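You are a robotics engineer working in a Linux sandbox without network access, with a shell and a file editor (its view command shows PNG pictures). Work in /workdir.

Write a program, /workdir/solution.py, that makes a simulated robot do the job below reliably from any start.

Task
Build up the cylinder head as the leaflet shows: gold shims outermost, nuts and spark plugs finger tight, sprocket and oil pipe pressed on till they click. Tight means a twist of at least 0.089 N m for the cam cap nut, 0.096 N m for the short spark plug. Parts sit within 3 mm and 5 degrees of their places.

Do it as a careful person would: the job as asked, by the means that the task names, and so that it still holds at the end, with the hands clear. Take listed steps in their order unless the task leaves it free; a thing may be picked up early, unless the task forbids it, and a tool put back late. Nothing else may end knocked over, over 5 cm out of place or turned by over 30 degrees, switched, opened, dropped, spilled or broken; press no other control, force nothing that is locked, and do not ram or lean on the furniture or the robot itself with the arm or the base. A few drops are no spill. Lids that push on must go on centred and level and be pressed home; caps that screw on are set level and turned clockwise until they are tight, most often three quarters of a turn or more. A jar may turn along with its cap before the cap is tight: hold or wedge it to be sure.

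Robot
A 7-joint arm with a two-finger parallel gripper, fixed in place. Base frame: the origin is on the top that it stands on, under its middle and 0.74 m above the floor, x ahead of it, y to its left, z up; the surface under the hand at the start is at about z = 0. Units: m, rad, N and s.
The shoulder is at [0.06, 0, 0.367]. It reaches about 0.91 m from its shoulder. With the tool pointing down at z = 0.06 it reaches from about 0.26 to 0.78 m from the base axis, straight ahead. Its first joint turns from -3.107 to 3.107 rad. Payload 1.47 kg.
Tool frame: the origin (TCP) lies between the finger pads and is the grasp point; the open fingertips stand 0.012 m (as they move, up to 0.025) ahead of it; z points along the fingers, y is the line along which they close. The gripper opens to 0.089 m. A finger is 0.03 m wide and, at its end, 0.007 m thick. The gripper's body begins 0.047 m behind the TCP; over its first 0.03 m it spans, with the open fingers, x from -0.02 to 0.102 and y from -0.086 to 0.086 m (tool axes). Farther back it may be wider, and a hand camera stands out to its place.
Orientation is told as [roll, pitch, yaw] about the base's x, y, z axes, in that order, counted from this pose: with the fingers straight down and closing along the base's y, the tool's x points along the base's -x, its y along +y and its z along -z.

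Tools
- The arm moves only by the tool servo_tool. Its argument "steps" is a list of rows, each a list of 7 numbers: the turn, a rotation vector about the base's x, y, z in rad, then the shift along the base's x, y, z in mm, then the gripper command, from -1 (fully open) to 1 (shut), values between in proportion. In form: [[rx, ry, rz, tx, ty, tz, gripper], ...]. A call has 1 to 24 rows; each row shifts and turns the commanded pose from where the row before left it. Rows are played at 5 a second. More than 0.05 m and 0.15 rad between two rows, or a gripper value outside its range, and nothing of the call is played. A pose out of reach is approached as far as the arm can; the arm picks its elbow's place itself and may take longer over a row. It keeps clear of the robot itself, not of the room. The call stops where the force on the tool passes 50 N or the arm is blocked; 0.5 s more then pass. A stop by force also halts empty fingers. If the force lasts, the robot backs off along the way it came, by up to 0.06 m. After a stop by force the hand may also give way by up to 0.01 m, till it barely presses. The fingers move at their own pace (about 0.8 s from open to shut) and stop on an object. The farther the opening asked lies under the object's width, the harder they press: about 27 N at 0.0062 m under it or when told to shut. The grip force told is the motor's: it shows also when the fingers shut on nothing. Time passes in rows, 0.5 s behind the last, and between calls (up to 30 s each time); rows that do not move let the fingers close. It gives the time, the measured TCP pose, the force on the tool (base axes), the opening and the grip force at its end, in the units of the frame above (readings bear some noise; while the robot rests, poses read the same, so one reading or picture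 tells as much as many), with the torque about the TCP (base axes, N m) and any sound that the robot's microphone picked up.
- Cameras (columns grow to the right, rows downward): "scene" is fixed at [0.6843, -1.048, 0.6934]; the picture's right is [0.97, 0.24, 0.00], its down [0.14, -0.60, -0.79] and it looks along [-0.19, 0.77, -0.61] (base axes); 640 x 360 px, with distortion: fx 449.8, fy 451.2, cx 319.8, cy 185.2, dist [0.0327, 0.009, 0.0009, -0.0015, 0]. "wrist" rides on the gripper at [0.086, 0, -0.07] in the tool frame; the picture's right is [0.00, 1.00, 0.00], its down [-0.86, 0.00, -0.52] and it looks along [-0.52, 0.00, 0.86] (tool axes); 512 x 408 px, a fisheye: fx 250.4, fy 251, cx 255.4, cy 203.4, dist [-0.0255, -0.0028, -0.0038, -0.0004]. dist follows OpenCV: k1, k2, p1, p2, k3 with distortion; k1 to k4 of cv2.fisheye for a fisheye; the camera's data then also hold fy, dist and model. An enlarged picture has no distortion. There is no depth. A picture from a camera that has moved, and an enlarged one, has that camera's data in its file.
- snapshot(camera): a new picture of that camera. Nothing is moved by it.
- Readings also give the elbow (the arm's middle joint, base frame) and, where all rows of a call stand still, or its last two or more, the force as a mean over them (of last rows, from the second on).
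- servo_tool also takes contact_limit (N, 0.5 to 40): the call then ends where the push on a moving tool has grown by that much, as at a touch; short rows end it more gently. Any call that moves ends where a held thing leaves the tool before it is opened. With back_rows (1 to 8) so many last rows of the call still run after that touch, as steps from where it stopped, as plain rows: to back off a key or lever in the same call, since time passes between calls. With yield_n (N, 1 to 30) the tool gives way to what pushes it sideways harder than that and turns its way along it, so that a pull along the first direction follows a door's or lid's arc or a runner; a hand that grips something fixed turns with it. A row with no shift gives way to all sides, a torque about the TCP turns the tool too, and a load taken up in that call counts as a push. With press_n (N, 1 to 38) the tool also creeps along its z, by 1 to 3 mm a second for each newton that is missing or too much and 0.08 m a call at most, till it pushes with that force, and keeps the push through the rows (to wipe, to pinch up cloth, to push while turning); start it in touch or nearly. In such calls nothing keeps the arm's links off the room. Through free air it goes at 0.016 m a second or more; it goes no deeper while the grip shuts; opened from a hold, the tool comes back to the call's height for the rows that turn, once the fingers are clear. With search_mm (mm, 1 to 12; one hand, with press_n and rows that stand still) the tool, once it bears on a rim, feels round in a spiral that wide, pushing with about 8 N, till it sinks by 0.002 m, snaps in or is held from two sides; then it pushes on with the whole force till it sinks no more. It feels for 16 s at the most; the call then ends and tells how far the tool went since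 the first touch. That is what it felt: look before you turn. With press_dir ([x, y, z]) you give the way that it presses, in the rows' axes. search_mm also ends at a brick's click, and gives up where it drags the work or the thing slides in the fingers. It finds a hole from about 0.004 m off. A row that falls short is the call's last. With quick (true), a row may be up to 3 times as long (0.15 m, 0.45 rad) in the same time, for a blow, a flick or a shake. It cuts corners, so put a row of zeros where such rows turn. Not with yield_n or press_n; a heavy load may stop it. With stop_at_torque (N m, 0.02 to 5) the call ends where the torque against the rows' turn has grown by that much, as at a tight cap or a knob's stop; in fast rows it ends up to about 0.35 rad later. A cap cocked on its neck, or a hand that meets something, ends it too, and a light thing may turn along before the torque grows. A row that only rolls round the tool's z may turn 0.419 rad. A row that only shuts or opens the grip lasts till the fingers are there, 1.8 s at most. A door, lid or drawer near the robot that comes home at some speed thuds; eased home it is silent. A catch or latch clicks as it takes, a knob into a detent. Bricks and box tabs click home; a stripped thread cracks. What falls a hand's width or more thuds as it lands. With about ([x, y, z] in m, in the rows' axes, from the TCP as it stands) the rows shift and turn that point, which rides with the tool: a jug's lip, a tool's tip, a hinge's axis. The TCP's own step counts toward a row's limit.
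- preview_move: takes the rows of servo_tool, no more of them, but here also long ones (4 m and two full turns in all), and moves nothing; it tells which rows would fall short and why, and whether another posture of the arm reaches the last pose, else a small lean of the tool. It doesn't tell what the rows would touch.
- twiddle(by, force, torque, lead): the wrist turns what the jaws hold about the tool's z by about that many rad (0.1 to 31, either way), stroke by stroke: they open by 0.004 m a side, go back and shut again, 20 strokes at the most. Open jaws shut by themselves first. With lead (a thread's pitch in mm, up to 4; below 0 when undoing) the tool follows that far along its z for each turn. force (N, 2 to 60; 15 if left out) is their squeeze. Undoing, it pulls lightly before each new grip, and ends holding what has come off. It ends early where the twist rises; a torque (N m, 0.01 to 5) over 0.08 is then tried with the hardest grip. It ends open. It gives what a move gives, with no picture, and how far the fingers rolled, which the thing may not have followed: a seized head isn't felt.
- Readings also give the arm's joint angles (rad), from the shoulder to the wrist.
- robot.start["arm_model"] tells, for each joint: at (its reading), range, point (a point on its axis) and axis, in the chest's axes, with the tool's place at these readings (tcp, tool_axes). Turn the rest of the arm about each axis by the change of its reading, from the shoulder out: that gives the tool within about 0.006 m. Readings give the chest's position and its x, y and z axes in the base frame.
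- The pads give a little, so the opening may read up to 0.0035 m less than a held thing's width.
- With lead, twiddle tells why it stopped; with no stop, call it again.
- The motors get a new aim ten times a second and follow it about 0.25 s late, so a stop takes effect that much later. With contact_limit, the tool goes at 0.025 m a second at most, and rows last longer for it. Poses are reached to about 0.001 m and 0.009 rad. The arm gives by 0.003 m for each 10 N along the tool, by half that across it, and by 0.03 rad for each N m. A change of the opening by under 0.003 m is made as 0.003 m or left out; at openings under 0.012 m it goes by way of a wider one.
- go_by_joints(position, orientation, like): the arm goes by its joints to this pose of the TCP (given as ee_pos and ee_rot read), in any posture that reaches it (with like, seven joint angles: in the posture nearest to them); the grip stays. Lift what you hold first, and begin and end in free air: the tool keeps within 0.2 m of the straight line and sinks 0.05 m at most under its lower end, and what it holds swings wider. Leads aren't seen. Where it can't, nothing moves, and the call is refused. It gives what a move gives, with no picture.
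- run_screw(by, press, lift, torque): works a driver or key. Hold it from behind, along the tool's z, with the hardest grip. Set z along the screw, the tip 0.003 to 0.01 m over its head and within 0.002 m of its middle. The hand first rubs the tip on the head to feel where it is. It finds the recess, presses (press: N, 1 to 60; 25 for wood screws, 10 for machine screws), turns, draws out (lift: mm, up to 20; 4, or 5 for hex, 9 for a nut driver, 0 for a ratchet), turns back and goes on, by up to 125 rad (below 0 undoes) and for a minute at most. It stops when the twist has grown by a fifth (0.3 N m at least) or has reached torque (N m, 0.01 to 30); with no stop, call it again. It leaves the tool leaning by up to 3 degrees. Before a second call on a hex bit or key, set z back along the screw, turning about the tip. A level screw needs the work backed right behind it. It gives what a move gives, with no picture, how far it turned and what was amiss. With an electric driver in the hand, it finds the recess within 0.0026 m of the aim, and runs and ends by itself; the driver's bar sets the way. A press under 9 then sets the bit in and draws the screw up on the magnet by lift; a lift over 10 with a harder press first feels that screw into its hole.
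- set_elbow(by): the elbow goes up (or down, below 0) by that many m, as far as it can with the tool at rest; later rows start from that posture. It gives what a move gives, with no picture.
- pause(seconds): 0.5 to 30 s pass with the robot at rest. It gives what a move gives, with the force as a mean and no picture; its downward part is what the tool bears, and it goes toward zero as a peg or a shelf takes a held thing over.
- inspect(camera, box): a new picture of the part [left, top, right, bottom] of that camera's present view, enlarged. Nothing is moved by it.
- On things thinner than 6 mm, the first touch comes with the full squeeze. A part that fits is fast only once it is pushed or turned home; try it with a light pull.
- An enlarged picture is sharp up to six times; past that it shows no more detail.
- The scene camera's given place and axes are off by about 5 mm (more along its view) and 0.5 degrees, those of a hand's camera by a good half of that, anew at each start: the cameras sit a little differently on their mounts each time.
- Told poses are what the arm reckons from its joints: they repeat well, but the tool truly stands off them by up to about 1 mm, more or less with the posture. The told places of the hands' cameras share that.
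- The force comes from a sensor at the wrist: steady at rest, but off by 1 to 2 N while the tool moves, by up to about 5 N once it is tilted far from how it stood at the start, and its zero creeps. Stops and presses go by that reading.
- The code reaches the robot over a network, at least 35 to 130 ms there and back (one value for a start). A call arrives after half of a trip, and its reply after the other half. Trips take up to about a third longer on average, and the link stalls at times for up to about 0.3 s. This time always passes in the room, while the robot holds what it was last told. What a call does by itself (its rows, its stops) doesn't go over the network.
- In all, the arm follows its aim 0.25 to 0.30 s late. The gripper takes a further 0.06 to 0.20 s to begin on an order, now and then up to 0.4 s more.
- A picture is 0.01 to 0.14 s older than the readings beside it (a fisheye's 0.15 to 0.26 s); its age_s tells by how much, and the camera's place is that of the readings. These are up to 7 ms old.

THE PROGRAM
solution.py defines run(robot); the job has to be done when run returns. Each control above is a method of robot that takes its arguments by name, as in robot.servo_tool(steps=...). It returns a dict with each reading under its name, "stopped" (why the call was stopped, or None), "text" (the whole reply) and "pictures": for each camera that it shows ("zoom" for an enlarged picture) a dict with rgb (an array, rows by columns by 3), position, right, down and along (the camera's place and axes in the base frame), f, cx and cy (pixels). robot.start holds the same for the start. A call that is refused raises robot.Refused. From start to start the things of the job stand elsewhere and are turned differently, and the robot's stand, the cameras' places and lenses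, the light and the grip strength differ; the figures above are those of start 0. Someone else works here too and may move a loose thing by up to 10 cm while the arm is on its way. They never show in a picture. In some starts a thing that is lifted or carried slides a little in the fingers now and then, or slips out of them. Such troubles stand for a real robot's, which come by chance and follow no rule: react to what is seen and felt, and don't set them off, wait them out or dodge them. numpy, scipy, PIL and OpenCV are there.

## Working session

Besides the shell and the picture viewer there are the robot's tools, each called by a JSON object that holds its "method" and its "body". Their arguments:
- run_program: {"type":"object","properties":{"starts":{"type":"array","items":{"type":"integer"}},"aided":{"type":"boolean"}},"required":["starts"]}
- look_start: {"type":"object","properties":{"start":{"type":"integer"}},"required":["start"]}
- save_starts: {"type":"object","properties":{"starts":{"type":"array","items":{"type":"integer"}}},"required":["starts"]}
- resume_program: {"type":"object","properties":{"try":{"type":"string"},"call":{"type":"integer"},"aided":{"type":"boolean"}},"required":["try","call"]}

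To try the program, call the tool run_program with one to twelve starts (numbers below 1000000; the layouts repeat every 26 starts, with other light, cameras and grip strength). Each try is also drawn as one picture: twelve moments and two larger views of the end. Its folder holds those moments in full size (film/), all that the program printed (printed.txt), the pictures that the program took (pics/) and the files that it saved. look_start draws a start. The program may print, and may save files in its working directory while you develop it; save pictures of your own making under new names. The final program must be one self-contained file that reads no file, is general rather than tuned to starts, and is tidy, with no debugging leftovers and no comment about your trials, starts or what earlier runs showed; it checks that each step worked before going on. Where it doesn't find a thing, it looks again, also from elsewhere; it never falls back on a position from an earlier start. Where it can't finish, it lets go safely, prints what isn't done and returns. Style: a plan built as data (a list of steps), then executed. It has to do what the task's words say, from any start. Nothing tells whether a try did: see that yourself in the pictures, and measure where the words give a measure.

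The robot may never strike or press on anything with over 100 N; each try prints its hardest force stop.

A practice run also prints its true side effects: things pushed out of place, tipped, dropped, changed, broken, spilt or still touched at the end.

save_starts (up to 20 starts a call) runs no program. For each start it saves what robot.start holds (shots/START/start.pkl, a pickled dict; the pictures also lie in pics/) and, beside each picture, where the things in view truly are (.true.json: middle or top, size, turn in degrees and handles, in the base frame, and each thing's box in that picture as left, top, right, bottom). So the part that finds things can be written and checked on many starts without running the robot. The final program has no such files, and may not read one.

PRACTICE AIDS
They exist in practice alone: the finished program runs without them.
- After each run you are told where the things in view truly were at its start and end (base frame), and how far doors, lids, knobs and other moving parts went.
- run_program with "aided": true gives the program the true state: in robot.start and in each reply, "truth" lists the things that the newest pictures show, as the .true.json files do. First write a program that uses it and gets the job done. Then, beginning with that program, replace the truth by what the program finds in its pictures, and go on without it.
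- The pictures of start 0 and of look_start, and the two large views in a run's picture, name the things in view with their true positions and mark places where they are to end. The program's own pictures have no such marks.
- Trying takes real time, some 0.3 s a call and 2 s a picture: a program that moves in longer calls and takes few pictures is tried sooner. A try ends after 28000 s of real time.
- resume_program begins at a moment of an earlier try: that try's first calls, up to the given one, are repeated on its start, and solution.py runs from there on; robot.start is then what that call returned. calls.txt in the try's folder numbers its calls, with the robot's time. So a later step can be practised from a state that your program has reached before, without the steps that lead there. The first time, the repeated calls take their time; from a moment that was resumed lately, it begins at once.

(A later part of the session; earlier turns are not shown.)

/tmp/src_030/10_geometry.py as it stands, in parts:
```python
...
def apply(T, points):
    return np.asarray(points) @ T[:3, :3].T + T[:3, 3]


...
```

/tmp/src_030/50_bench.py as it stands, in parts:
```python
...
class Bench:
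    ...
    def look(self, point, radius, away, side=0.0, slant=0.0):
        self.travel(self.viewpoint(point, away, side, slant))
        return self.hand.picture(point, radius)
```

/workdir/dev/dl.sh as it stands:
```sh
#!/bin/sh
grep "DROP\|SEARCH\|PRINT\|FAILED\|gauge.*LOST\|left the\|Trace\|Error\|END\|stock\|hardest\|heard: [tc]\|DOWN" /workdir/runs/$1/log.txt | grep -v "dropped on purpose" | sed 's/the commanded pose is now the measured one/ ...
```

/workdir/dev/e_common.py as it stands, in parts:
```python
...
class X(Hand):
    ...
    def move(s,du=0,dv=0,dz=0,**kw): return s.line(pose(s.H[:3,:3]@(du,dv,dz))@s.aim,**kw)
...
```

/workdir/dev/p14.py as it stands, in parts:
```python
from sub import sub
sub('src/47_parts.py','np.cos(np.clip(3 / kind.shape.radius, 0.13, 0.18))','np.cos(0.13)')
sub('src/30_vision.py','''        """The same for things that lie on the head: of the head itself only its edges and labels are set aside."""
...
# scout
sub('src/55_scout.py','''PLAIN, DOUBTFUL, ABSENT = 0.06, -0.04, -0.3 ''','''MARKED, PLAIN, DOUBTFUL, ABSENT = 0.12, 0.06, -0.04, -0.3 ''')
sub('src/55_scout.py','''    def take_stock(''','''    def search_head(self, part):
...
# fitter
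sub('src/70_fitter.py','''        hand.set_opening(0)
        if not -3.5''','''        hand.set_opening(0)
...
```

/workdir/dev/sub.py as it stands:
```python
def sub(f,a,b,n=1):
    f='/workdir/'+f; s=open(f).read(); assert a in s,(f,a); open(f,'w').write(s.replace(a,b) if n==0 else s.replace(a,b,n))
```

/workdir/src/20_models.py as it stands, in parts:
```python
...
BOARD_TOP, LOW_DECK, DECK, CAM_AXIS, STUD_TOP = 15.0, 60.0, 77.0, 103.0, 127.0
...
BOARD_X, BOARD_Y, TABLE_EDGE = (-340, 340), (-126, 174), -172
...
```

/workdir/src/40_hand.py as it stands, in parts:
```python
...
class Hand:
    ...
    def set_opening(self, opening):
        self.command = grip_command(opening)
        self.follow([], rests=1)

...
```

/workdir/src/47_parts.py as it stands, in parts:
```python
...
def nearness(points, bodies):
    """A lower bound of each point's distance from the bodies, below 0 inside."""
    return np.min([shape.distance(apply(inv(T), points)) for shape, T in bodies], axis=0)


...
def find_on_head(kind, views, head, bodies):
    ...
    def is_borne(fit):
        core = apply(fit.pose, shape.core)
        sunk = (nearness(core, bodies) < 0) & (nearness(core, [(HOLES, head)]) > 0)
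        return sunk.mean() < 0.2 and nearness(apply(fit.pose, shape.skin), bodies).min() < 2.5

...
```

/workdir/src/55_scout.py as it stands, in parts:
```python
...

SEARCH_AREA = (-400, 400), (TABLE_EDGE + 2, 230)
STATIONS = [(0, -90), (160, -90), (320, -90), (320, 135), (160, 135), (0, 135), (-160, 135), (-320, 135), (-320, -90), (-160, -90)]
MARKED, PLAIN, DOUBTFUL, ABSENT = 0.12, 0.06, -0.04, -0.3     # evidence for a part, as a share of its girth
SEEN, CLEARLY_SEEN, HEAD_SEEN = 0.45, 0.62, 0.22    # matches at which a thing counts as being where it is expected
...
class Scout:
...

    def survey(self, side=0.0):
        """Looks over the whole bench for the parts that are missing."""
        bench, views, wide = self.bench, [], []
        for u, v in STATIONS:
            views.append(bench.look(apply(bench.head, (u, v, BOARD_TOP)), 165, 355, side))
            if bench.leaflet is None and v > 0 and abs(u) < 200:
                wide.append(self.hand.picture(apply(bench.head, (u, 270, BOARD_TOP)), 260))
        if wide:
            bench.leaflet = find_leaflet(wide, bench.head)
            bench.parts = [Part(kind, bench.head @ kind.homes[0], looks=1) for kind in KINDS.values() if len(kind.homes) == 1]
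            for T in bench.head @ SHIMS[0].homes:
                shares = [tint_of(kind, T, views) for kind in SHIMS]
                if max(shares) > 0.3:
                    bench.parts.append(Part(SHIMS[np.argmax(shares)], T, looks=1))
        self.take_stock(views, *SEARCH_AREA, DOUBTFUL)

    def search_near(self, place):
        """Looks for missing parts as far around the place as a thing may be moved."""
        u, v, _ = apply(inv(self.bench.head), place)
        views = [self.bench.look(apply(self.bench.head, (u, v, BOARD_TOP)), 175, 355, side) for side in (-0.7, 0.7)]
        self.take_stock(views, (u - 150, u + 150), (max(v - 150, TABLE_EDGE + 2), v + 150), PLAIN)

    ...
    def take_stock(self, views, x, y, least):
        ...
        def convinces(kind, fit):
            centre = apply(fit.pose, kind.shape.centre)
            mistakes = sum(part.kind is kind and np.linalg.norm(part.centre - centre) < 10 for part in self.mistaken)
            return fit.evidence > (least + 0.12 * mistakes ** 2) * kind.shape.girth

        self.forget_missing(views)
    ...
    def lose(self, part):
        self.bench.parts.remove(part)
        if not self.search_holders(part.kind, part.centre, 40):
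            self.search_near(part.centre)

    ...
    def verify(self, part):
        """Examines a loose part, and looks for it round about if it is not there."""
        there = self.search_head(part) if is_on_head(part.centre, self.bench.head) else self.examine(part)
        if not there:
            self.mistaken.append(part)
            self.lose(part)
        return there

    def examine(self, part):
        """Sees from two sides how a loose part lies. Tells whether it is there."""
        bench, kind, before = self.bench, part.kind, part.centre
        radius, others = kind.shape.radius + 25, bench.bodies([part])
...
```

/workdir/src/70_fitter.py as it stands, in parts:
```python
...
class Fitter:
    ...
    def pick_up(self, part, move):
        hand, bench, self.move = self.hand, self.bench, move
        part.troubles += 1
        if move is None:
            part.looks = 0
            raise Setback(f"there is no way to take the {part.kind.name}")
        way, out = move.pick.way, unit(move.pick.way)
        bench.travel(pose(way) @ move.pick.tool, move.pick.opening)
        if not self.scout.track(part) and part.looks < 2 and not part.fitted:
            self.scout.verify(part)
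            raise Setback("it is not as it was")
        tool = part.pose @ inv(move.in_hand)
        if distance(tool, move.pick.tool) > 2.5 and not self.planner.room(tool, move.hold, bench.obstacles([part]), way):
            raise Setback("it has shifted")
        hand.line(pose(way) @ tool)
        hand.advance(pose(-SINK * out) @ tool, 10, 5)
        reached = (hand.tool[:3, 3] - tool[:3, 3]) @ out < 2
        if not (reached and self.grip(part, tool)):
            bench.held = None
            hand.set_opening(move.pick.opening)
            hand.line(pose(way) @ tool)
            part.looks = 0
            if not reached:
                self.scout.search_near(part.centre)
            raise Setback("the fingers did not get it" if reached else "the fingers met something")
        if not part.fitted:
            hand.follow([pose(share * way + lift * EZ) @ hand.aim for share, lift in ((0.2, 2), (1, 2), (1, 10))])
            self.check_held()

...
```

```bash
cd /workdir/dev; cat sub.py; cat > p15.py <<'EOF'
from sub import sub
sub('src/55_scout.py','MARKED, PLAIN, DOUBTFUL, ABSENT = 0.12, 0.06','MARKED, PLAIN, DOUBTFUL, ABSENT = 0.085, 0.06')
sub('src/47_parts.py','nearness(apply(fit.pose, shape.skin), bodies).min() < 2.5','nearness(apply(fit.pose, shape.skin), bodies).min() < 4')
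sub('src/55_scout.py','''SEARCH_AREA = (-400, 400), (TABLE_EDGE + 2, 230)
''','''KIT_AREA, WIDE_AREA = ((-400, 400), (TABLE_EDGE + 2, 230)), ((-500, 500), (TABLE_EDGE + 2, 330))
FARTHEST = 860.0    # from the shoulder, for a part that can be taken
''')
sub('src/55_scout.py','''    def survey(self, side=0.0):
        """Looks over the whole bench for the parts that are missing."""
        bench, views, wide = self.bench, [], []
        for u, v in STATIONS:
            views.append(bench.look(apply(bench.head, (u, v, BOARD_TOP)), 165, 355, side))
''','''    def survey(self, side=0.0):
        """Looks over the whole bench for the parts that are missing, and after the first time also round about it."""
        bench, views, wide, is_first = self.bench, [], [], self.bench.leaflet is None
        for u, v in STATIONS:
            views.append(bench.look(apply(bench.head, (u, v, BOARD_TOP)), 165 if is_first else 195, 355, side))
''')
sub('src/55_scout.py','''            if bench.leaflet is None and v > 0 and abs(u) < 200:''','''            if is_first and v > 0 and abs(u) < 200:''')
sub('src/55_scout.py','''        if wide:
            bench.leaflet''','''        if is_first:
            bench.leaflet''')
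sub('src/55_scout.py','self.take_stock(views, *SEARCH_AREA, DOUBTFUL)','self.take_stock(views, *(KIT_AREA if is_first else WIDE_AREA), DOUBTFUL)')
sub('src/55_scout.py','''            return fit.evidence > (least + 0.12 * mistakes ** 2) * kind.shape.girth
''','''            is_in_reach = np.linalg.norm((centre - bench.arm.shoulder)[:2]) < FARTHEST
            return is_in_reach and fit.evidence > (least + 0.12 * mistakes ** 2) * kind.shape.girth
''')
EOF
python3 p15.py; cd ..; cat src/45_find.py | sed -n 60,110p; cat src/30_vision.py
```

```text
def sub(f,a,b,n=1):
    f='/workdir/'+f; s=open(f).read(); assert a in s,(f,a); open(f,'w').write(s.replace(a,b) if n==0 else s.replace(a,b,n))
        found = [x / (2.5, 2.5, 2.5, 0.006, 0.006, 0.006, 20, 20, 0.5, 0.1)]
        for view, points, target, normals, weight in pairs:
            view.camera = view.told @ mounting
            found.append(((view.project(apply(T, points)) - target) * normals).sum(1) * weight)
        return np.concatenate(found)

    head = levelled(head)
    pairs = []
    for view in views:
        fit = find_head(view, head) if view.shows(view.project(apply(head, HEAD.centre)), 60) else Fit(head)
        if fit.match > 0.5:
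            index, pixels, normals = outline(HEAD, fit.pose, view)
            offset, sure = nearest_edges(view, pixels, normals, 2.5)
            weight = np.sqrt(sure / sure.sum()) * 10 / view.scale_at(head[:3, 3])
            pairs.append((view, HEAD.points[index], pixels + offset[:, None] * normals, normals, weight))
    mounting, head = poses(least_squares(errors, np.zeros(10), x_scale=[1] * 3 + [0.01] * 3 + [1] * 3 + [0.01]).x)
    for view in views:
        view.camera = view.told @ mounting
    return mounting, shift(z=-head[2, 3]) @ head


def find_leaflet(views, head):
    """The leaflet's pose: behind the board, pale on the inside of its outline and with green mat on the outside."""
    along, up = np.linspace(-200, 200, 21), np.linspace(10, 200, 11)
    rim = [np.vstack([np.column_stack([along, 0 * along + d, 0 * along])] + [np.column_stack([0 * up + s * (210 - d), up, 0 * up]) for s in (-1, 1)])
           for d in (4, 12, 30, -5, -12)]
    rim, inside = apply(LEAFLET_LEAN, np.array(rim)), np.array([1, 1, 1, -1.5, -1.5])[:, None]
    layers = []
    for view in views:
        r, g, b = np.moveaxis(np.log(view.rgb.astype(np.float32) + 6), -1, 0)
        mat = np.clip((g - r - mat_green(view) + 0.11) / 0.06, 0, 1)
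        pale = np.clip((b - np.median(b[mat > 0.9]) - 0.2) / 0.2, 0, 1) * (r - b < np.median((r - b)[mat > 0.9]) + 0.4)
        layers.append((view, (pale * (1 - mat) - mat).astype(np.float32)))

    def best_of(us, vs, headings):
        best = (-np.inf, None)
        places = box(us, vs, (0, BOARD_TOP))
        for heading in headings:
            points = apply(head, places[:, None, None] + apply(rot_z(heading), rim))
            total = 0
            for view, layer in layers:
                pixels = view.project(points).reshape(len(places), -1, 2)
                value = (view.sample(layer, pixels) * view.shows(pixels)).reshape(points.shape[:3]) * inside
                total = total + np.minimum(value[:, :3].sum(1), value[:, 3:].sum(1)).clip(-1).sum(1)
            if total.max() > best[0]:
                best = total.max(), (*places[total.argmax()], heading)
        return best[1]

    u, v, z, heading = best_of(np.arange(-400, 400, 12), np.arange(150, 400, 8), np.radians(np.arange(-30, 31, 3)))
    u, v, z, heading = best_of(u + np.arange(-15, 16, 3), v + np.arange(-10, 11, 2), heading + np.radians(np.arange(-3, 3.1, 0.5)))
    return refine(LEAFLET, head @ shift(u, v, z) @ rot_z(heading), views, (25, 16, 10, 6), (20, 20, 9, 0.03, 0.03, 0.05)).pose

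# ---------------------------------------------------------------- pictures and fitting shapes to their edges

CHANCE = 0.4    # a match no better than this tells nothing


class View:
    """One picture with its camera. A hand camera's known mounting error is taken out."""

    def __init__(self, picture, mounting=np.eye(4)):
        u, _, vt = np.linalg.svd(np.column_stack([picture[k] for k in ("right", "down", "along")]))
        self.told = pose(np.asarray(picture["position"]) * 1000, u @ vt)
        self.camera = self.told @ mounting
        self.fingers = []
        self.focal = np.array([picture["f"], picture.get("fy", picture["f"])])
        self.middle = np.array([picture["cx"], picture["cy"]])
        self.distortion = picture.get("dist")
        self.rgb = np.ascontiguousarray(picture["rgb"])
        self.size = np.array(self.rgb.shape[1::-1])
        tone = cv2.GaussianBlur(np.log(self.rgb.astype(np.float32) + 20), (0, 0), 0.8)
        self.slopes = [cv2.Sobel(tone, cv2.CV_32F, dx, 1 - dx, scale=1 / 8) for dx in (1, 0)]
        self.free = self.telling = np.ones(self.rgb.shape[:2], np.uint8)
        self.foreign = np.zeros(self.rgb.shape[:2], np.float32)
        self._maps = {}

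    @property
    def eye(self):
        return self.camera[:3, 3]

    def project(self, points):
        local = (points - self.eye) @ self.camera[:3, :3]
        xy = local[..., :2] / np.maximum(local[..., 2:], 1.0)
        if self.distortion is not None:
            r2 = (xy ** 2).sum(-1, keepdims=True).clip(0, 2)
            xy = xy * (1 + self.distortion[0] * r2 + self.distortion[1] * r2 ** 2)
        return xy * self.focal + self.middle

    def shows(self, pixels, border=2):
        return ((pixels >= border) & (pixels <= self.size - 1 - border)).all(-1)

    def scale_at(self, point):
        """Pixels per mm."""
        return self.focal[0] / max((point - self.eye) @ self.camera[:3, 2], 1.0)

    def ray(self, pixel):
        return self.camera[:3, :3] @ np.append((pixel - self.middle) / self.focal, 1)

    def sample(self, image, pixels):
        pixels = pixels.astype(np.float32)
        return cv2.remap(image, pixels[..., 0], pixels[..., 1], cv2.INTER_LINEAR)

    def contrast(self, pixels, normals):
        """The colour step across the given normals, less the step along them."""
        gx, gy = (self.sample(slope, pixels) for slope in self.slopes)
        nx, ny = normals[:, None, :1], normals[:, None, 1:]
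        return np.linalg.norm(gx * nx + gy * ny, axis=-1) - 1.5 * np.linalg.norm(gx * ny - gy * nx, axis=-1)

    @cached_property
    def edges(self):
        """For each of 12 directions, how surely an edge runs through each pixel."""
        gx, gy = self.slopes
        xx, xy, yy = ((a * b).sum(-1) for a, b in ((gx, gx), (gx, gy), (gy, gy)))
        maps = []
        for a in np.arange(12) * PI / 12:
            c, s = np.float32(np.cos(a)), np.float32(np.sin(a))
            across = np.sqrt(np.abs(c * c * xx + 2 * c * s * xy + s * s * yy))
            along = np.sqrt(np.abs(xx + yy - across ** 2))
            maps.append(edge_certainty(across - 1.5 * along - 0.5 * cv2.blur(across, (9, 9))))
        return (255 * np.array(maps)).astype(np.uint8)

    def mask(self, bodies, rim=0):
        """1 where the bodies show, and for `rim` pixels around them."""
        mask = np.zeros(self.rgb.shape[:2], np.uint8)
        for shape, T in bodies:
            for hull in shape.hulls:
                points = apply(T, hull.points)
                ahead = (points - self.eye) @ self.camera[:3, 2] - 20
                if ahead.min() < 0 < ahead.max():
                    i, j = np.nonzero(np.outer(ahead > 0, ahead < 0))
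                    points = np.vstack([points[ahead > 0], points[i] + (points[j] - points[i]) * (ahead[i] / (ahead[i] - ahead[j]))[:, None]])
                if ahead.max() > 0:
                    cv2.fillConvexPoly(mask, cv2.convexHull(self.project(points).astype(np.int32)), 1)
        return widened(mask, rim)

    def explain(self, bodies, head):
        """Sets the known bodies aside, and marks what has not the colour of the board or the mat (above 0)."""
        self._maps = {}
        scale = self.focal[0] / np.linalg.norm(self.eye * EZ / self.camera[2, 2])
        self.free = 1 - self.mask([*bodies, *self.fingers], round(1.5 * scale))
        rgb = cv2.GaussianBlur(self.rgb, (0, 0), max(1.0, 0.4 * scale)).astype(np.float32)
        tone = np.log(rgb + 8)
        hue, readable = tone[..., ::2] - tone[..., 1:2], (self.free > 0) & (rgb.max(-1) < 245)
        plate, board, table = (self.mask([(shape, head)]) for shape in (NAME_PLATE, BOARD, MAT))
        away, seam = np.full(board.shape, np.inf, np.float32), plate.copy()
        for area in (plate, board & (1 - plate), table & (1 - board)):
            seam |= widened(area, round(2 * scale)) & widened(1 - area, round(3 * scale))
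            if (readable & (area > 0)).sum() > 200 * scale ** 2:
                off = np.linalg.norm(hue - np.median(hue[readable & (area > 0)], axis=0), axis=-1)
                away = np.where(widened(area, round(2 * scale)), np.minimum(away, off), away)
        self.foreign = np.clip((away - 0.11) / 0.1, np.float32(0.5) * widened(plate, round(2 * scale)) - 0.5, 0.5) * (readable & np.isfinite(away))
        near_thing = widened(cv2.blur(self.foreign, (5, 5)), round(2 * scale)) > 0.2
        self.telling = self.free * ((widened(table, round(2 * scale)) > seam) | near_thing)

    def explain_head(self, bodies, head):
        """The same for things that lie on the head: of it and its parts only the edges and labels are set aside."""
        self.explain(bodies, head)
        scale = self.scale_at(apply(head, HEAD.centre))
        built = [(HEAD, head)] + [(shape, T) for shape, T in bodies if is_on_head(apply(T, shape.centre), head)]
        known = self.mask([(LABELS, head), *self.fingers], round(scale))
        for shape, T in built:
            _, pixels, normals = outline(shape, T, self, [body for body in built if body[1] is not T])
            along = normals[:, ::-1] * (0.5, -0.5) * shape.spacing * scale
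            cv2.polylines(known, np.stack([pixels - along, pixels + along], 1).round().astype(np.int32), False, 1, round(1.6 * scale))
        self.telling = self.telling | (self.mask(built, round(1.5 * scale)) > known)
        self.free = self.free | (self.mask(built[:1], round(1.5 * scale)) > self.mask(built[1:], round(scale)))

    def evidence_maps(self, step, border):
        """Evidence for (above 0) and against an edge of each direction, and a thing: shrunk by `step`, with a border."""
        if (step, border) not in self._maps:
            maps = [(widened(sure * self.telling, (step + 1) // 2) / np.float32(255) - CHANCE) * self.telling for sure in self.edges]
            maps = [cv2.GaussianBlur(np.float32(m[::step, ::step]), (3, 3), 0.6) for m in [*maps, self.foreign]]
            self._maps[step, border] = np.pad(maps, ((0, 0), (border, border + 1), (border, border + 1)))
        return self._maps[step, border]


def is_on_head(point, head, margin=35):
    """Whether the point lies over the head, or within the margin of it."""
    u, v, z = apply(inv(head), point)
    return z > LOW_DECK + 1 and abs(u) < 100 + margin and -87 - margin < v < 48 + margin


def widened(image, pixels):
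    return cv2.dilate(image, np.ones((2 * pixels + 1,) * 2))


def edge_certainty(contrast):
    return np.clip((contrast - 0.006) / 0.03, 0, 1)


def outline(shape, T, view, screens=()):
    """The shape's edge points that the view shows: their indices, pixels and normals in the picture."""
    index = shape.edges_seen_from(apply(inv(T), view.eye))
    points = apply(T, shape.points[index])
    pixels = view.project(points)
    keep = view.shows(pixels)
    for screen, S in [*screens, *view.fingers]:
        keep[keep] = ~screen.hides(apply(inv(S), points[keep]), apply(inv(S), view.eye))
    index, points, pixels = index[keep], points[keep], pixels[keep]
    along = unit(view.project(points + 0.1 * shape.tangents[index] @ T[:3, :3].T) - pixels)
    return index, pixels, along[:, ::-1] * (1, -1)


def edge_profiles(view, pixels, normals, reach):
    offsets = np.arange(-int(2 * reach) - 6, int(2 * reach) + 7) / 2
    contrast = view.contrast(pixels[:, None] + offsets[None, :, None] * normals[:, None], normals)
    crisp = contrast[:, 6:-6] - 0.5 * np.minimum(contrast[:, :-12], contrast[:, 12:]).clip(0)
    return offsets[6:-6], contrast[:, 5:-5], crisp


def nearest_edges(view, pixels, normals, reach):
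    """For each point, how far along its normal the likeliest edge lies, and how sure that edge is."""
    offsets, contrast, crisp = edge_profiles(view, pixels, normals, reach)
    before, here, after = contrast[:, :-2], contrast[:, 1:-1], contrast[:, 2:]
    sure = edge_certainty(crisp) * ((here >= before) & (here > after))
    liking = sure * np.abs(here) ** 0.3 * np.exp(-(offsets / reach) ** 2)
    at = np.arange(len(pixels)), liking.argmax(1)
    bend = np.minimum(before[at] - 2 * here[at] + after[at], -1e-6)
    return offsets[at[1]] + 0.25 * np.clip((before[at] - after[at]) / bend, -1, 1), sure[at]


@dataclass
class Fit:
    pose: np.ndarray
    match: float = 0.0      # the share of the expected edges that are there
    evidence: float = 0.0   # from edges and colour, in mm of edge
    length: float = 0.0     # of the edges that should show, mm


def judge(shape, T, views, screens=(), tolerance=0.45):
    found = length = evidence = 0.0
    for view in views:
        index, pixels, normals = outline(shape, T, view, screens)
        if len(index):
            scale = view.scale_at(apply(T, shape.centre))
            slack = max(1.2, tolerance * scale)
            offset, sure = nearest_edges(view, pixels, normals, 1.5 * slack)
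            sure = sure * np.exp(-(offset / slack) ** 4)
            found += sure @ shape.lengths[index]
            length += shape.lengths[index].sum()
            evidence += (sure - CHANCE) * view.sample(view.telling, pixels[None])[0] @ shape.lengths[index]
            if view.foreign.any():
                around = view.mask([(shape, T)], round(4 * scale)) > view.mask([(shape, T)], round(2 * scale))
                spill = view.foreign[around].clip(0).sum() / (around.sum() + 1)
                evidence += (view.sample(view.foreign, view.project(apply(T, shape.core))[None]).mean() - 4 * spill) * shape.girth
    return Fit(T, found / max(length, 1e-6), evidence / (len(views) + 0.5), length)


def refine(shape, T, views, reaches=(3, 2, 1.2, 0.8), slack=(9, 9, 9, 0.3, 0.3, 0.3), axes=np.eye(3),
           screens=(), prior=None):
    """Pulls pose T onto the pictures' edges. `reaches` are the search widths in mm, round by round;
    `slack` is how far the pose may be off `prior` along and about `axes`."""
    prior = T if prior is None else prior
    stiffness = np.kron(np.eye(2), axes.T) / np.array(slack)[:, None]
    for reach in reaches:
        pairs = []
        for view in views:
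            index, pixels, normals = outline(shape, T, view, screens)
            if len(index) > 5:
                scale = view.scale_at(apply(T, shape.centre))
                width = max(2.0, reach * scale)
                offset, sure = nearest_edges(view, pixels, normals, width)
                pairs.append((view, shape.points[index], pixels + offset[:, None] * normals, normals, sure, width))
        for _ in range(4):
            centre = apply(T, shape.centre)
            rows, errors = [stiffness], [stiffness @ np.r_[apply(prior, shape.centre) - centre, rotvec_between(T, prior)]]
            for view, local, target, normals, sure, width in pairs:
                points = apply(T, local)
                pixels = view.project(points)
                error = ((target - pixels) * normals).sum(1)
                slope = np.column_stack([((view.project(points + e) - pixels) * normals).sum(1) for e in 0.01 * np.eye(3)]) * 100
                weight = np.sqrt(sure / (1 + (3 * error / width) ** 2)) / width
                rows.append(np.column_stack([slope, np.cross(points - centre, slope)]) * weight[:, None])
                errors.append(error * weight)
            step = np.linalg.lstsq(np.vstack(rows), np.concatenate(errors), rcond=None)[0]
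            T = pose(step[:3]) @ turned_about(T, centre, step[3:])
    return judge(shape, T, views, screens, min(0.45, 0.6 * reaches[-1]))


def match_map(shape, T, views, moves, grain):
    """For each of the moves, the evidence (mm of edge) that the shape lies there."""
    centre = apply(T, shape.centre)
    score, seen = np.zeros(moves.shape[:2]), 0.5
    for view in views:
        index = shape.edges_seen_from(apply(inv(T), view.eye))
        length, index = shape.lengths[index].sum(), index[::1 + len(index) // (20 + 2 * int(shape.radius))]
        points, step = apply(T, shape.points[index]), max(1, round(grain * view.scale_at(centre)))
        pixels, offsets = view.project(points), (view.project(centre + moves) - view.project(centre)) / step
        along = view.project(points + 0.1 * shape.tangents[index] @ T[:3, :3].T) - pixels
        bins = np.round(np.arctan2(along[:, 1], along[:, 0]) / PI * 12 + 6).astype(int) % 12
        n = 8 * int(np.abs(offsets).max() / 8 + 1)
        maps = view.evidence_maps(step, 2 * n)
        for pixels, layers, weight in ((pixels, bins, length), (view.project(apply(T, shape.core)), -1, shape.girth)):
            rows = np.column_stack([np.round(pixels / step) + n, np.zeros(len(pixels)) + layers]).astype(int)
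            total = np.zeros((2 * n + 1, 2 * n + 1), np.float32)
            for x, y, k in rows[((rows[:, :2] >= 0) & (rows[:, :2] < np.array(maps.shape[:0:-1]) - 2 * n)).all(1)].tolist():
                total += maps[k, y:y + 2 * n + 1, x:x + 2 * n + 1]
            score += view.sample(total, offsets + n) * weight / len(rows)
        seen += view.shows(view.project(centre + moves))
    return score / seen


def slide(shape, T, views, reach, grain=1.0):
    """The best place for the shape when it slides level by up to `reach` mm: its evidence and the pose."""
    moves = grid((-reach, reach + 0.1), (-reach, reach + 0.1), 0, grain)
    score = match_map(shape, T, views, moves, grain)
    return score.max(), pose(moves.reshape(-1, 3)[score.argmax()]) @ T
```

```bash
cd /workdir/dev; cat > p16.py <<'EOF'
from sub import sub
sub('src/55_scout.py','''        if not there:
            self.mistaken.append(part)
            self.lose(part)
        return there
''','''        if not there:
            self.disbelieve(part)
        return there

    def disbelieve(self, part):
        self.mistaken.append(part)
        self.lose(part)
''')
sub('src/70_fitter.py','''            bench.held = None
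            hand.set_opening(move.pick.opening)
''','''            bench.held, is_void = None, hand.opening < 2
            hand.set_opening(move.pick.opening)
''')
sub('src/70_fitter.py','''                self.scout.search_near(part.centre)
            raise''','''                self.scout.search_near(part.centre)
            elif is_void and part.troubles > 2 and not part.fitted:
                self.scout.disbelieve(part)
            raise''')
EOF
python3 p16.py; cd ..; ./build.sh dev/devlog.py dev/trace.py; cat dev/devlog.py
```

```text
2410 solution.py

# ---- development logging (not part of the final program)
import pickle as _pickle, time as _time, json as _json
np.set_printoptions(precision=1,suppress=True,linewidth=200)
_LOG=open('log.txt','w'); _T0=_time.time()
def log(*a): _LOG.write(' '.join(map(str,a))+'\n'); _LOG.flush()
_SKIP=('t','ee_pos','ee_rot','contact_force','ft_torque','opening','joint angles','elbow','chest position','chest axes',"joints allow a turn about the tool's z of",'gripper_force','mean force','stops so far','hardest press of base, trunk or arm so far')
def _said(text): return [l.replace("the force on the tool changed by as much as was asked; the commanded pose now lies on the row's line, as far along as the tool got","TOUCH")[:170] for l in text.split('\n') if l.split(':')[0] not in _SKIP and l.strip()]
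```

{"method": "run_program", "body": {"starts": [17,5,6,8], "aided": true}}

```text
start 17: the program ran to its end; ended at 1735 s after 678 calls; force stops 0; side effects: none; picture: runs/032_start17/film.png
truly, at the start (base frame, m): bucket tappet middle [0.194, -0.502, 0.027], turned -55.0 degrees; gold valve shim middle [0.385, -0.675, 0.025], turned 90.0 degrees; bucket tappet middle [0.452, -0.507, 0.027], turned -34.0 degrees; blue valve shim middle [0.385, -0.628, 0.025], turned 90.0 degrees; bucket tappet middle [0.508, -0.406, 0.013], turned 89.0 degrees; blue valve shim middle [0.385, -0.534, 0.025], turned 90.0 degrees; bucket tappet middle [0.501, -0.508, 0.012], turned -57.0 degrees; gold valve shim middle [0.385, -0.581, 0.025], turned 90.0 degrees; twin camshaft middle [0.227, -0.351, 0.075], turned -102.0 degrees; cam bearing cap middle [0.189, -0.591, 0.02], turned 73.0 degrees; cam bearing cap middle [0.275, -0.541, 0.025], turned -146.0 degrees; thrust spacer middle [0.355, -0.145, 0.035], turned -180.0 degrees; cam cap nut middle [0.348, -0.68, 0.022], turned 94.0 degrees; cam cap nut middle [0.299, -0.69, 0.022], turned -26.0 degrees; cam cap nut middle [0.484, -0.669, 0.022], turned -25.0 degrees; cam cap nut middle [0.248, -0.228, 0.022], turned -172.0 degrees
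truly, at the end (base frame, m): bucket tappet middle [0.358, -0.348, 0.075], turned -66.0 degrees; gold valve shim middle [0.358, -0.448, 0.088], turned 82.0 degrees; bucket tappet middle [0.358, -0.392, 0.075], turned -67.0 degrees; bucket tappet middle [0.358, -0.448, 0.075], turned -124.0 degrees; twin camshaft middle [0.358, -0.351, 0.103], turned 0.0 degrees; cam bearing cap middle [0.358, -0.319, 0.112], turned 90.0 degrees; cam bearing cap middle [0.358, -0.419, 0.112], turned -91.0 degrees; thrust spacer middle [0.358, -0.261, 0.102], turned -180.0 degrees; cam cap nut middle [0.335, -0.42, 0.125], turned 163.0 degrees; cam cap nut middle [0.381, -0.32, 0.125], turned 103.0 degrees; cam cap nut middle [0.335, -0.32, 0.125], turned 58.0 degrees; cam cap nut middle [0.381, -0.42, 0.125], turned -76.0 degrees; cam sprocket middle [0.358, -0.248, 0.103], turned 0.0 degrees; copper oil pipe middle [0.323, -0.37, 0.095], turned 90.0 degrees; short spark plug middle [0.422, -0.319, 0.085], turned -24.0 degrees; short spark plug middle [0.422, -0.419, 0.085], turned -148.0 degrees
The cylinder head is built up.

start 5: the program ran to its end; ended at 1844 s after 709 calls; force stops 0; side effects: none; picture: runs/032_start5/film.png
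truly, at the start (base frame, m): bucket tappet middle [0.648, 0.379, 0.012], turned -176.0 degrees; gold valve shim middle [0.535, 0.075, 0.025], turned 90.0 degrees; bucket tappet middle [0.347, 0.14, 0.027], turned 165.0 degrees; blue valve shim middle [0.535, 0.122, 0.025], turned 90.0 degrees; bucket tappet middle [0.417, 0.417, 0.027], turned -116.0 degrees; blue valve shim middle [0.535, 0.216, 0.025], turned 90.0 degrees; bucket tappet middle [0.65, 0.119, 0.012], turned -20.0 degrees; gold valve shim middle [0.535, 0.169, 0.025], turned 90.0 degrees; twin camshaft middle [0.377, 0.399, 0.075], turned -115.0 degrees; cam bearing cap middle [0.311, 0.291, 0.009], turned -123.0 degrees; cam bearing cap middle [0.364, 0.068, 0.025], turned -37.0 degrees; thrust spacer middle [0.505, 0.605, 0.035], turned -180.0 degrees; cam cap nut middle [0.44, 0.029, 0.007], turned -59.0 degrees; cam cap nut middle [0.42, 0.073, 0.022], turned -39.0 degrees; cam cap nut middle [0.394, 0.221, 0.022], turned 53.0 degrees; cam cap nut middle [0.48, 0.51, 0.022], turned -51.0 degrees
truly, at the end (base frame, m): bucket tappet middle [0.509, 0.362, 0.075], turned -89.0 degrees; bucket tappet middle [0.51, 0.462, 0.075], turned -135.0 degrees; blue valve shim middle [0.509, 0.362, 0.088], turned 157.0 degrees; bucket tappet middle [0.509, 0.306, 0.075], turned 154.0 degrees; blue valve shim middle [0.509, 0.406, 0.088], turned 134.0 degrees; bucket tappet middle [0.509, 0.406, 0.075], turned -96.0 degrees; gold valve shim middle [0.51, 0.462, 0.088], turned 163.0 degrees; twin camshaft middle [0.509, 0.402, 0.103], turned 0.0 degrees; cam bearing cap middle [0.509, 0.434, 0.112], turned 90.0 degrees; cam bearing cap middle [0.509, 0.334, 0.112], turned 89.0 degrees; thrust spacer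 middle [0.51, 0.492, 0.102], turned 0.0 degrees; cam cap nut middle [0.486, 0.334, 0.125], turned 25.0 degrees; cam cap nut middle [0.532, 0.334, 0.125], turned 75.0 degrees; cam cap nut middle [0.532, 0.434, 0.125], turned 153.0 degrees; cam cap nut middle [0.486, 0.434, 0.125], turned -29.0 degrees; cam sprocket middle [0.51, 0.505, 0.103], turned -1.0 degrees
The cylinder head is built up.

start 6: the program ran to its end; ended at 2131 s after 931 calls; force stops 0; side effects: none; picture: runs/032_start6/film.png
truly, at the start (base frame, m): bucket tappet middle [0.498, -0.037, 0.013], turned -156.0 degrees; gold valve shim middle [0.385, 0.025, 0.025], turned 90.0 degrees; bucket tappet middle [0.342, 0.117, 0.027], turned -100.0 degrees; blue valve shim middle [0.385, 0.072, 0.025], turned 90.0 degrees; bucket tappet middle [0.502, 0.099, 0.012], turned 74.0 degrees; blue valve shim middle [0.385, 0.166, 0.025], turned 90.0 degrees; bucket tappet middle [0.231, 0.163, 0.027], turned -119.0 degrees; gold valve shim middle [0.385, 0.119, 0.025], turned 90.0 degrees; twin camshaft middle [0.227, 0.349, 0.075], turned -69.0 degrees; cam bearing cap middle [0.224, -0.056, 0.01], turned -95.0 degrees; cam bearing cap middle [0.144, 0.346, 0.01], turned 173.0 degrees; thrust spacer middle [0.355, 0.555, 0.035], turned -180.0 degrees; cam cap nut middle [0.272, 0.069, 0.022], turned 5.0 degrees; cam cap nut middle [0.325, 0.072, 0.022], turned 90.0 degrees; cam cap nut middle [0.495, 0.371, 0.007], turned 88.0 degrees; cam cap nut middle [0.175, 0.043, 0.007], turned -89.0 degrees
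truly, at the end (base frame, m): bucket tappet middle [0.358, 0.352, 0.075], turned -27.0 degrees; blue valve shim middle [0.358, 0.352, 0.088], turned 22.0 degrees; bucket tappet middle [0.357, 0.252, 0.075], turned 0.0 degrees; bucket tappet middle [0.358, 0.308, 0.075], turned -75.0 degrees; twin camshaft middle [0.358, 0.348, 0.103], turned 0.0 degrees; cam bearing cap middle [0.358, 0.38, 0.112], turned -90.0 degrees; cam bearing cap middle [0.358, 0.28, 0.113], turned 90.0 degrees; thrust spacer middle [0.359, 0.439, 0.102], turned 0.0 degrees; cam cap nut middle [0.335, 0.28, 0.125], turned 32.0 degrees; cam cap nut middle [0.381, 0.28, 0.128], turned 104.0 degrees; cam cap nut middle [0.381, 0.38, 0.125], turned -144.0 degrees; cam cap nut middle [0.335, 0.38, 0.125], turned 118.0 degrees; cam sprocket middle [0.359, 0.451, 0.103], turned -1.0 degrees; copper oil pipe middle [0.323, 0.33, 0.095], turned 90.0 degrees; short spark plug middle [0.422, 0.38, 0.085], turned -73.0 degrees; short spark plug middle [0.422, 0.28, 0.085], turned -176.0 degrees
The cylinder head is built up.

start 8: the program ran to its end; ended at 1707 s after 659 calls; force stops 0; side effects: none; picture: runs/032_start8/film.png
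truly, at the start (base frame, m): bucket tappet middle [0.648, -0.184, 0.027], turned -144.0 degrees; gold valve shim middle [0.75, -0.064, 0.025], turned 135.0 degrees; bucket tappet middle [0.71, 0.165, 0.013], turned -133.0 degrees; blue valve shim middle [0.716, -0.03, 0.025], turned 135.0 degrees; bucket tappet middle [0.809, 0.066, 0.013], turned 131.0 degrees; blue valve shim middle [0.65, 0.036, 0.025], turned 135.0 degrees; bucket tappet middle [0.626, 0.242, 0.014], turned 137.0 degrees; gold valve shim middle [0.683, 0.003, 0.025], turned 135.0 degrees; twin camshaft middle [0.409, 0.053, 0.075], turned -28.0 degrees; cam bearing cap middle [0.53, -0.096, 0.025], turned -34.0 degrees; cam bearing cap middle [0.51, -0.019, 0.025], turned -44.0 degrees; thrust spacer middle [0.354, 0.29, 0.035], turned -135.0 degrees; cam cap nut middle [0.697, -0.146, 0.022], turned 63.0 degrees; cam cap nut middle [0.769, -0.127, 0.007], turned 39.0 degrees; cam cap nut middle [0.614, -0.109, 0.022], turned -36.0 degrees; cam cap nut middle [0.38, 0.116, 0.022], turned 4.0 degrees
truly, at the end (base frame, m): bucket tappet middle [0.53, 0.117, 0.075], turned -162.0 degrees; bucket tappet middle [0.459, 0.188, 0.075], turned -83.0 degrees; bucket tappet middle [0.499, 0.148, 0.075], turned 166.0 degrees; twin camshaft middle [0.502, 0.146, 0.103], turned -135.0 degrees; cam bearing cap middle [0.48, 0.167, 0.112], turned -45.0 degrees; cam bearing cap middle [0.55, 0.097, 0.112], turned -45.0 degrees; thrust spacer middle [0.438, 0.209, 0.102], turned -134.0 degrees; cam cap nut middle [0.566, 0.114, 0.125], turned 177.0 degrees; cam cap nut middle [0.463, 0.152, 0.125], turned 175.0 degrees; cam cap nut middle [0.534, 0.081, 0.125], turned 58.0 degrees; cam cap nut middle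 [0.496, 0.184, 0.125], turned 13.0 degrees; cam sprocket middle [0.429, 0.218, 0.103], turned -135.0 degrees; copper oil pipe middle [0.49, 0.108, 0.095], turned -45.0 degrees; short spark plug middle [0.525, 0.213, 0.085], turned 22.0 degrees; short spark plug middle [0.595, 0.143, 0.085], turned 13.0 degrees; finned head casting middle [0.529, 0.147, 0.071], turned 135.0 degrees
The cylinder head is built up.
```

```bash
cd /workdir; for s in 17 5 6 8; do echo == $s; dev/dl.sh 032_start$s 170 | grep -v "stock"; done; grep -n "nut" runs/032_start6/log.txt | grep PLAN | cut -c1-150
```

```text
== 17
 161.9 PLAN tappet at (78, 0) (-36.2,-149.2,13.5)z0.00 DOWN c2.5 w27 -19/0 o37 > 50/0 o37 at (-290.1,215.0,34.5) 7s
 204.2    said ['stopped in row 3: the held thing left the tool; '] at (-298.7,214.0,90.5) F (-0.2,-0.3,-0.2) w0.0
 204.2 PRINT tappet at (78, 0): it slipped out of the fingers
 623.3 PLAN nut at (-50, 23) (-320.6,59.7,21.6)z1.00 DOWN c1.5 w13 20/0 o23 > 19/0 o23 at (-218.1,141.9,44.7) 2s
 649.9 PLAN nut at (-50, 23) (-299.3,-125.3,21.5)z1.00 DOWN c2.0 w13 19/0 o23 > 19/0 o23 at (150.8,-98.7,46.8) 1s
 679.0 PLAN nut at (-50, 23) (-310.4,10.2,21.8)z1.00 DOWN c1.5 w13 20/0 o23 > 9/0 o23 at (-153.3,109.1,44.9) 2s
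 884.2 PRINT nut at (50, -23): it is not as it was
1309.8 PLAN plug at (-50, -64) (385.7,122.4,10.2)z0.00 DOWN c1.7 w12 -20/0 o22 > -20/0 o22 at (409.4,-21.7,31.0) 10s
1348.5 PLAN plug at (-50, -64) (35.4,86.6,25.4)z-0.00 DOWN c2.9 w12 -9/-15 o17 > -10/0 o22 at (-126.9,118.8,48.7) 12s
1549.9 PLAN plug at (50, -64) (-142.1,123.8,23.9)z-0.03 DOWN c1.2 w12 1/0 o22 > 0/0 o22 at (409.2,-36.2,30.0) 10s
1735.4 PRINT The cylinder head is built up.
1735.4 END real 2577s
== 5
 419.3 PLAN cap at (50, 0) (-88.6,197.1,8.8)z-0.00 DOWN c6.6 w64 0/0 o68 > 61/0 o74 at (-425.8,81.6,29.0) 8s
 661.1 PLAN nut at (-50, 23) (-350.9,69.0,6.5)z1.00 DOWN c1.6 w13 0/0 o21 > 0/0 o23 at (-390.0,71.0,28.0) 2s
 675.9    said ['stopped in row 17: the held thing left the tool; '] at (-388.7,72.3,68.1) F (0.6,-0.0,-0.3) w0.0
 675.9 PRINT nut at (-50, 23): it slipped out of the fingers
1317.5 PLAN plug at (-50, -64) (251.5,-48.3,24.5)z-0.01 DOWN c3.9 w23 25/0 o33 > 16/0 o35 at (-391.5,78.8,33.7) 13s
1342.1    said ['heard: thud', 'stopped in row 6: the held thing left the tool; '] at (188.9,-38.6,193.0) F (0.0,0.0,-0.2) w0.0
1342.1 PRINT plug at (-50, -64): it slipped out of the fingers
1359.5 PLAN plug at (-50, -64) (269.9,-57.7,23.9)z0.09 DOWN c7.6 w13 29/0 o27 > 24/0 o33 at (-393.8,99.9,34.5) 7s
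1376.0 PRINT plug at (-50, -64): the fingers did not get it
1382.7 PLAN plug at (-50, -64) (272.1,-56.9,23.3)z0.01 DOWN c5.9 w13 34/0 o33 > 24/0 o35 at (-145.9,142.0,55.2) 9s
1402.2 PRINT plug at (-50, -64): the fingers did not get it
1559.0 PLAN plug at (50, -64) (274.4,-52.7,23.8)z0.03 DOWN c6.0 w74 40/0 o79 > 30/0 o84 at (-415.3,-50.8,28.1) 7s
1579.6 PRINT plug at (50, -64): the fingers did not get it
1603.7 PLAN plug at (50, -64) (245.2,-44.5,25.4)z-0.00 DOWN c2.7 w12 29/14 o22 > 20/0 o22 at (-420.1,47.4,33.4) 3s
1616.4    said ['stopped in row 3: the held thing left the tool; '] at (259.5,-34.2,96.1) F (0.4,0.2,-0.7) w0.0
1616.4 PRINT plug at (50, -64): it slipped out of the fingers
1633.1 PLAN plug at (50, -64) (262.0,-48.7,23.2)z-0.00 DOWN c4.3 w13 24/0 o31 > 14/0 o33 at (-404.5,-65.6,38.0) 36s
1844.2 PRINT The cylinder head is built up.
1844.2 END real 2809s
== 6
 170.6 PLAN tappet at (78, 0) (-367.9,-139.8,13.4)z-0.00 DOWN c2.4 w27 -20/0 o37 > 50/0 o37 at (-182.5,-75.5,49.5) 11s
 282.2    said ['heard: thud', 'stopped: the held thing left the tool; '] at (-264.8,-105.3,213.3) F (-0.1,0.1,-0.4) w0.0
 282.2 PRINT blue shim at (-22, 0): it slipped out of the fingers
 338.3    said ['stopped in row 11: the held thing left the tool; '] at (-57.6,-25.9,169.2) F (-0.2,-0.1,-0.1) w0.0
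 338.3 PRINT blue shim at (22, 0): it slipped out of the fingers
 353.8 SEARCH blue shim False (-53.3,-29.3,146.0)z1.00 pics 69 0.04/0.50(43.9,31.4,79.7) 0.03/0.46(48.7,-11.2,96.3) 0.03/0.56(44.4,31.0,76.7)  TRUE-est(-23.6,29.4,-58.0) 
 375.2 PLAN blue shim at (22, 0) (-117.6,-49.2,21.1)z0.86 DOWN c3.1 w22 -1/0 o30 > 9/0 o32 at (-422.2,-78.0,28.3) 10s
 428.6    said ['heard: thud', 'stopped in row 16: the held thing left the tool; '] at (-96.0,-17.6,174.7) F (-0.1,0.0,-0.1) w0.0
 428.6 PRINT blue shim at (22, 0): it slipped out of the fingers
 445.1 SEARCH blue shim False (-90.3,-19.6,151.9)z1.00 pics 84 0.05/0.95(77.7,0.0,85.3) 0.03/0.92(77.9,-0.2,84.0) 0.01/0.45(43.8,32.9,78.3)  TRUE-est(13.4,19.7,-63.9) t0 
 551.1 PLAN cap at (-50, 0) (-386.5,134.8,9.3)z-1.00 DOWN c14.5 w18 -19/0 o28 > -9/0 o28 at (-419.5,66.8,32.2) 2s
 580.2 PLAN cap at (-50, 0) (15.7,214.2,8.7)z-1.00 DOWN c9.1 w64 -9/0 o74 > 59/0 o74 at (-428.6,-65.0,24.9) 2s
 615.6 PLAN cap at (-50, 0) (-420.7,63.2,9.7)z-1.00 DOWN c13.9 w64 0/0 o74 > 0/0 o74 at (-150.0,125.0,37.3) 4s
 652.9 PLAN cap at (-50, 0) (-423.1,-68.2,8.7)z-0.00 DOWN c2.8 w64 -10/0 o74 > 60/0 o74 at (-429.2,-64.7,25.8) 2s
 708.4 PLAN cap at (50, 0) (-150.2,124.7,24.5)z-1.00 DOWN c9.7 w64 0/0 o74 > 62/0 o74 at (-425.3,-38.6,28.1) 3s
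 722.8 PRINT cap at (50, 0): stopped on the way
 747.1 PLAN cap at (50, 0) (-422.3,-68.5,9.1)z-0.00 DOWN c2.9 w64 -10/0 o74 > 60/0 o74 at (-429.2,-64.7,25.8) 3s
1111.8 PLAN nut at (50, -23) (40.5,-137.6,6.6)z-0.00 DOWN c3.8 w15 0/0 o25 > 61/0 o25 at (-298.6,-96.3,42.0) 4s
1149.9 PLAN nut at (50, -23) (-286.8,182.9,6.6)z-0.00 DOWN c9.5 w15 -30/0 o23 > -20/0 o25 at (-196.7,-93.6,45.4) 2s
1163.6 PRINT nut at (50, -23): it is not as it was
1326.5 PLAN nut at (50, 23) (-286.8,183.4,6.3)z-0.00 DOWN c10.3 w15 -30/0 o23 > -20/0 o25 at (-420.0,-33.4,30.4) 2s
1355.9 PLAN nut at (50, 23) (-419.9,-41.7,6.5)z0.00 DOWN c3.9 w15 0/0 o25 > 61/0 o25 at (-298.6,-96.3,42.0) 4s
1405.8 PRINT nut at (50, 23): it does not catch the thread
1423.8 PLAN nut at (50, 23) (134.8,124.4,21.3)z-1.00 DOWN c9.9 w15 -10/0 o25 > 59/0 o25 at (-300.4,-95.8,44.5) 3s
1458.7 PLAN nut at (50, 23) (-288.9,-98.7,21.4)z-0.00 DOWN c3.8 w15 50/0 o25 > -12/0 o25 at (144.5,115.5,45.1) 5s
1756.5 PLAN plug at (-50, -64) (286.4,-107.3,24.8)z-0.03 DOWN c3.0 w13 -1/14 o23 > 0/0 o23 at (104.8,133.2,48.0) 9s
1794.2 PLAN plug at (-50, -64) (-28.3,-144.0,9.5)z-0.01 DOWN c2.6 w12 0/-14 o17 > 0/0 o22 at (-425.6,-15.9,33.0) 9s
2130.7 PRINT The cylinder head is built up.
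2130.7 END real 3090s
== 8
 104.8 PLAN tappet at (-22, 0) (-256.0,-160.7,13.5)z-0.00 DOWN c8.0 w27 19/0 o37 > 20/0 o37 at (422.7,75.4,30.4) 6s
 138.1 PLAN tappet at (-22, 0) (-1.7,-155.9,13.5)z0.00 DOWN c2.6 w27 -9/0 o37 > 60/0 o37 at (-289.9,134.2,46.9) 6s
 173.5 PLAN tappet at (-22, 0) (-116.0,-160.5,13.5)z0.00 DOWN c3.1 w27 0/0 o37 > 61/0 o37 at (-155.2,-75.9,46.8) 7s
 252.7 PRINT tappet at (22, 0): it is not as it was
 296.2 PLAN tappet at (78, 0) (422.2,76.7,13.4)z0.01 DOWN c2.4 w27 -19/0 o37 > 50/0 o37 at (-290.5,142.5,49.5) 8s
 905.0 PLAN nut at (50, -23) (-363.8,3.8,6.8)z1.00 DOWN c1.5 w13 20/0 o23 > 19/0 o23 at (-233.8,143.6,44.7) 2s
1370.1 PLAN plug at (-50, -64) (209.1,-118.0,25.4)z0.02 DOWN c2.5 w74 0/1 o84 > 0/0 o84 at (413.9,178.9,25.6) 13s
1706.7 PRINT The cylinder head is built up.
1706.7 END real 2515s
206: 807.0 PLAN nut at (-50, -23) (-258.1,33.5,21.2)z1.00 seat c0.3 w13 0/0 o21 > 0/0 o23 at (-50.0,-23.0,154.7) 1s
218: 940.7 PLAN nut at (-50, 23) (-261.3,86.3,21.2)z1.00 seat c0.1 w13 0/0 o23 > 0/0 o23 at (-50.0,23.0,154.7) 0s
232:1111.8 PLAN nut at (50, -23) (40.5,-137.6,6.6)z-0.00 DOWN c3.8 w15 0/0 o25 > 61/0 o25 at (-298.6,-96.3,42.0) 4s
242:1149.9 PLAN nut at (50, -23) (-286.8,182.9,6.6)z-0.00 DOWN c9.5 w15 -30/0 o23 > -20/0 o25 at (-196.7,-93.6,45.4) 2s
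247:1171.5 PLAN nut at (50, -23) (-289.8,-98.8,21.6)z1.00 seat c0.0 w13 0/0 o23 > 0/0 o23 at (50.0,-23.0,154.7) 0s
259:1326.5 PLAN nut at (50, 23) (-286.8,183.4,6.3)z-0.00 DOWN c10.3 w15 -30/0 o23 > -20/0 o25 at (-420.0,-33.4,30.4) 2s
267:1355.9 PLAN nut at (50, 23) (-419.9,-41.7,6.5)z0.00 DOWN c3.9 w15 0/0 o25 > 61/0 o25 at (-298.6,-96.3,42.0) 4s
274:1386.2 PLAN nut at (50, 23) (-290.9,-98.0,21.6)z1.00 seat c0.0 w13 0/0 o23 > 0/0 o23 at (50.0,23.0,154.7) 0s
285:1423.8 PLAN nut at (50, 23) (134.8,124.4,21.3)z-1.00 DOWN c9.9 w15 -10/0 o25 > 59/0 o25 at (-300.4,-95.8,44.5) 3s
293:1458.7 PLAN nut at (50, 23) (-288.9,-98.7,21.4)z-0.00 DOWN c3.8 w15 50/0 o25 > -12/0 o25 at (144.5,115.5,45.1) 5s
301:1495.9 PLAN nut at (50, 23) (138.0,121.7,21.5)z1.00 seat c0.0 w13 0/0 o23 > 0/0 o23 at (50.0,23.0,154.7) 0s
```

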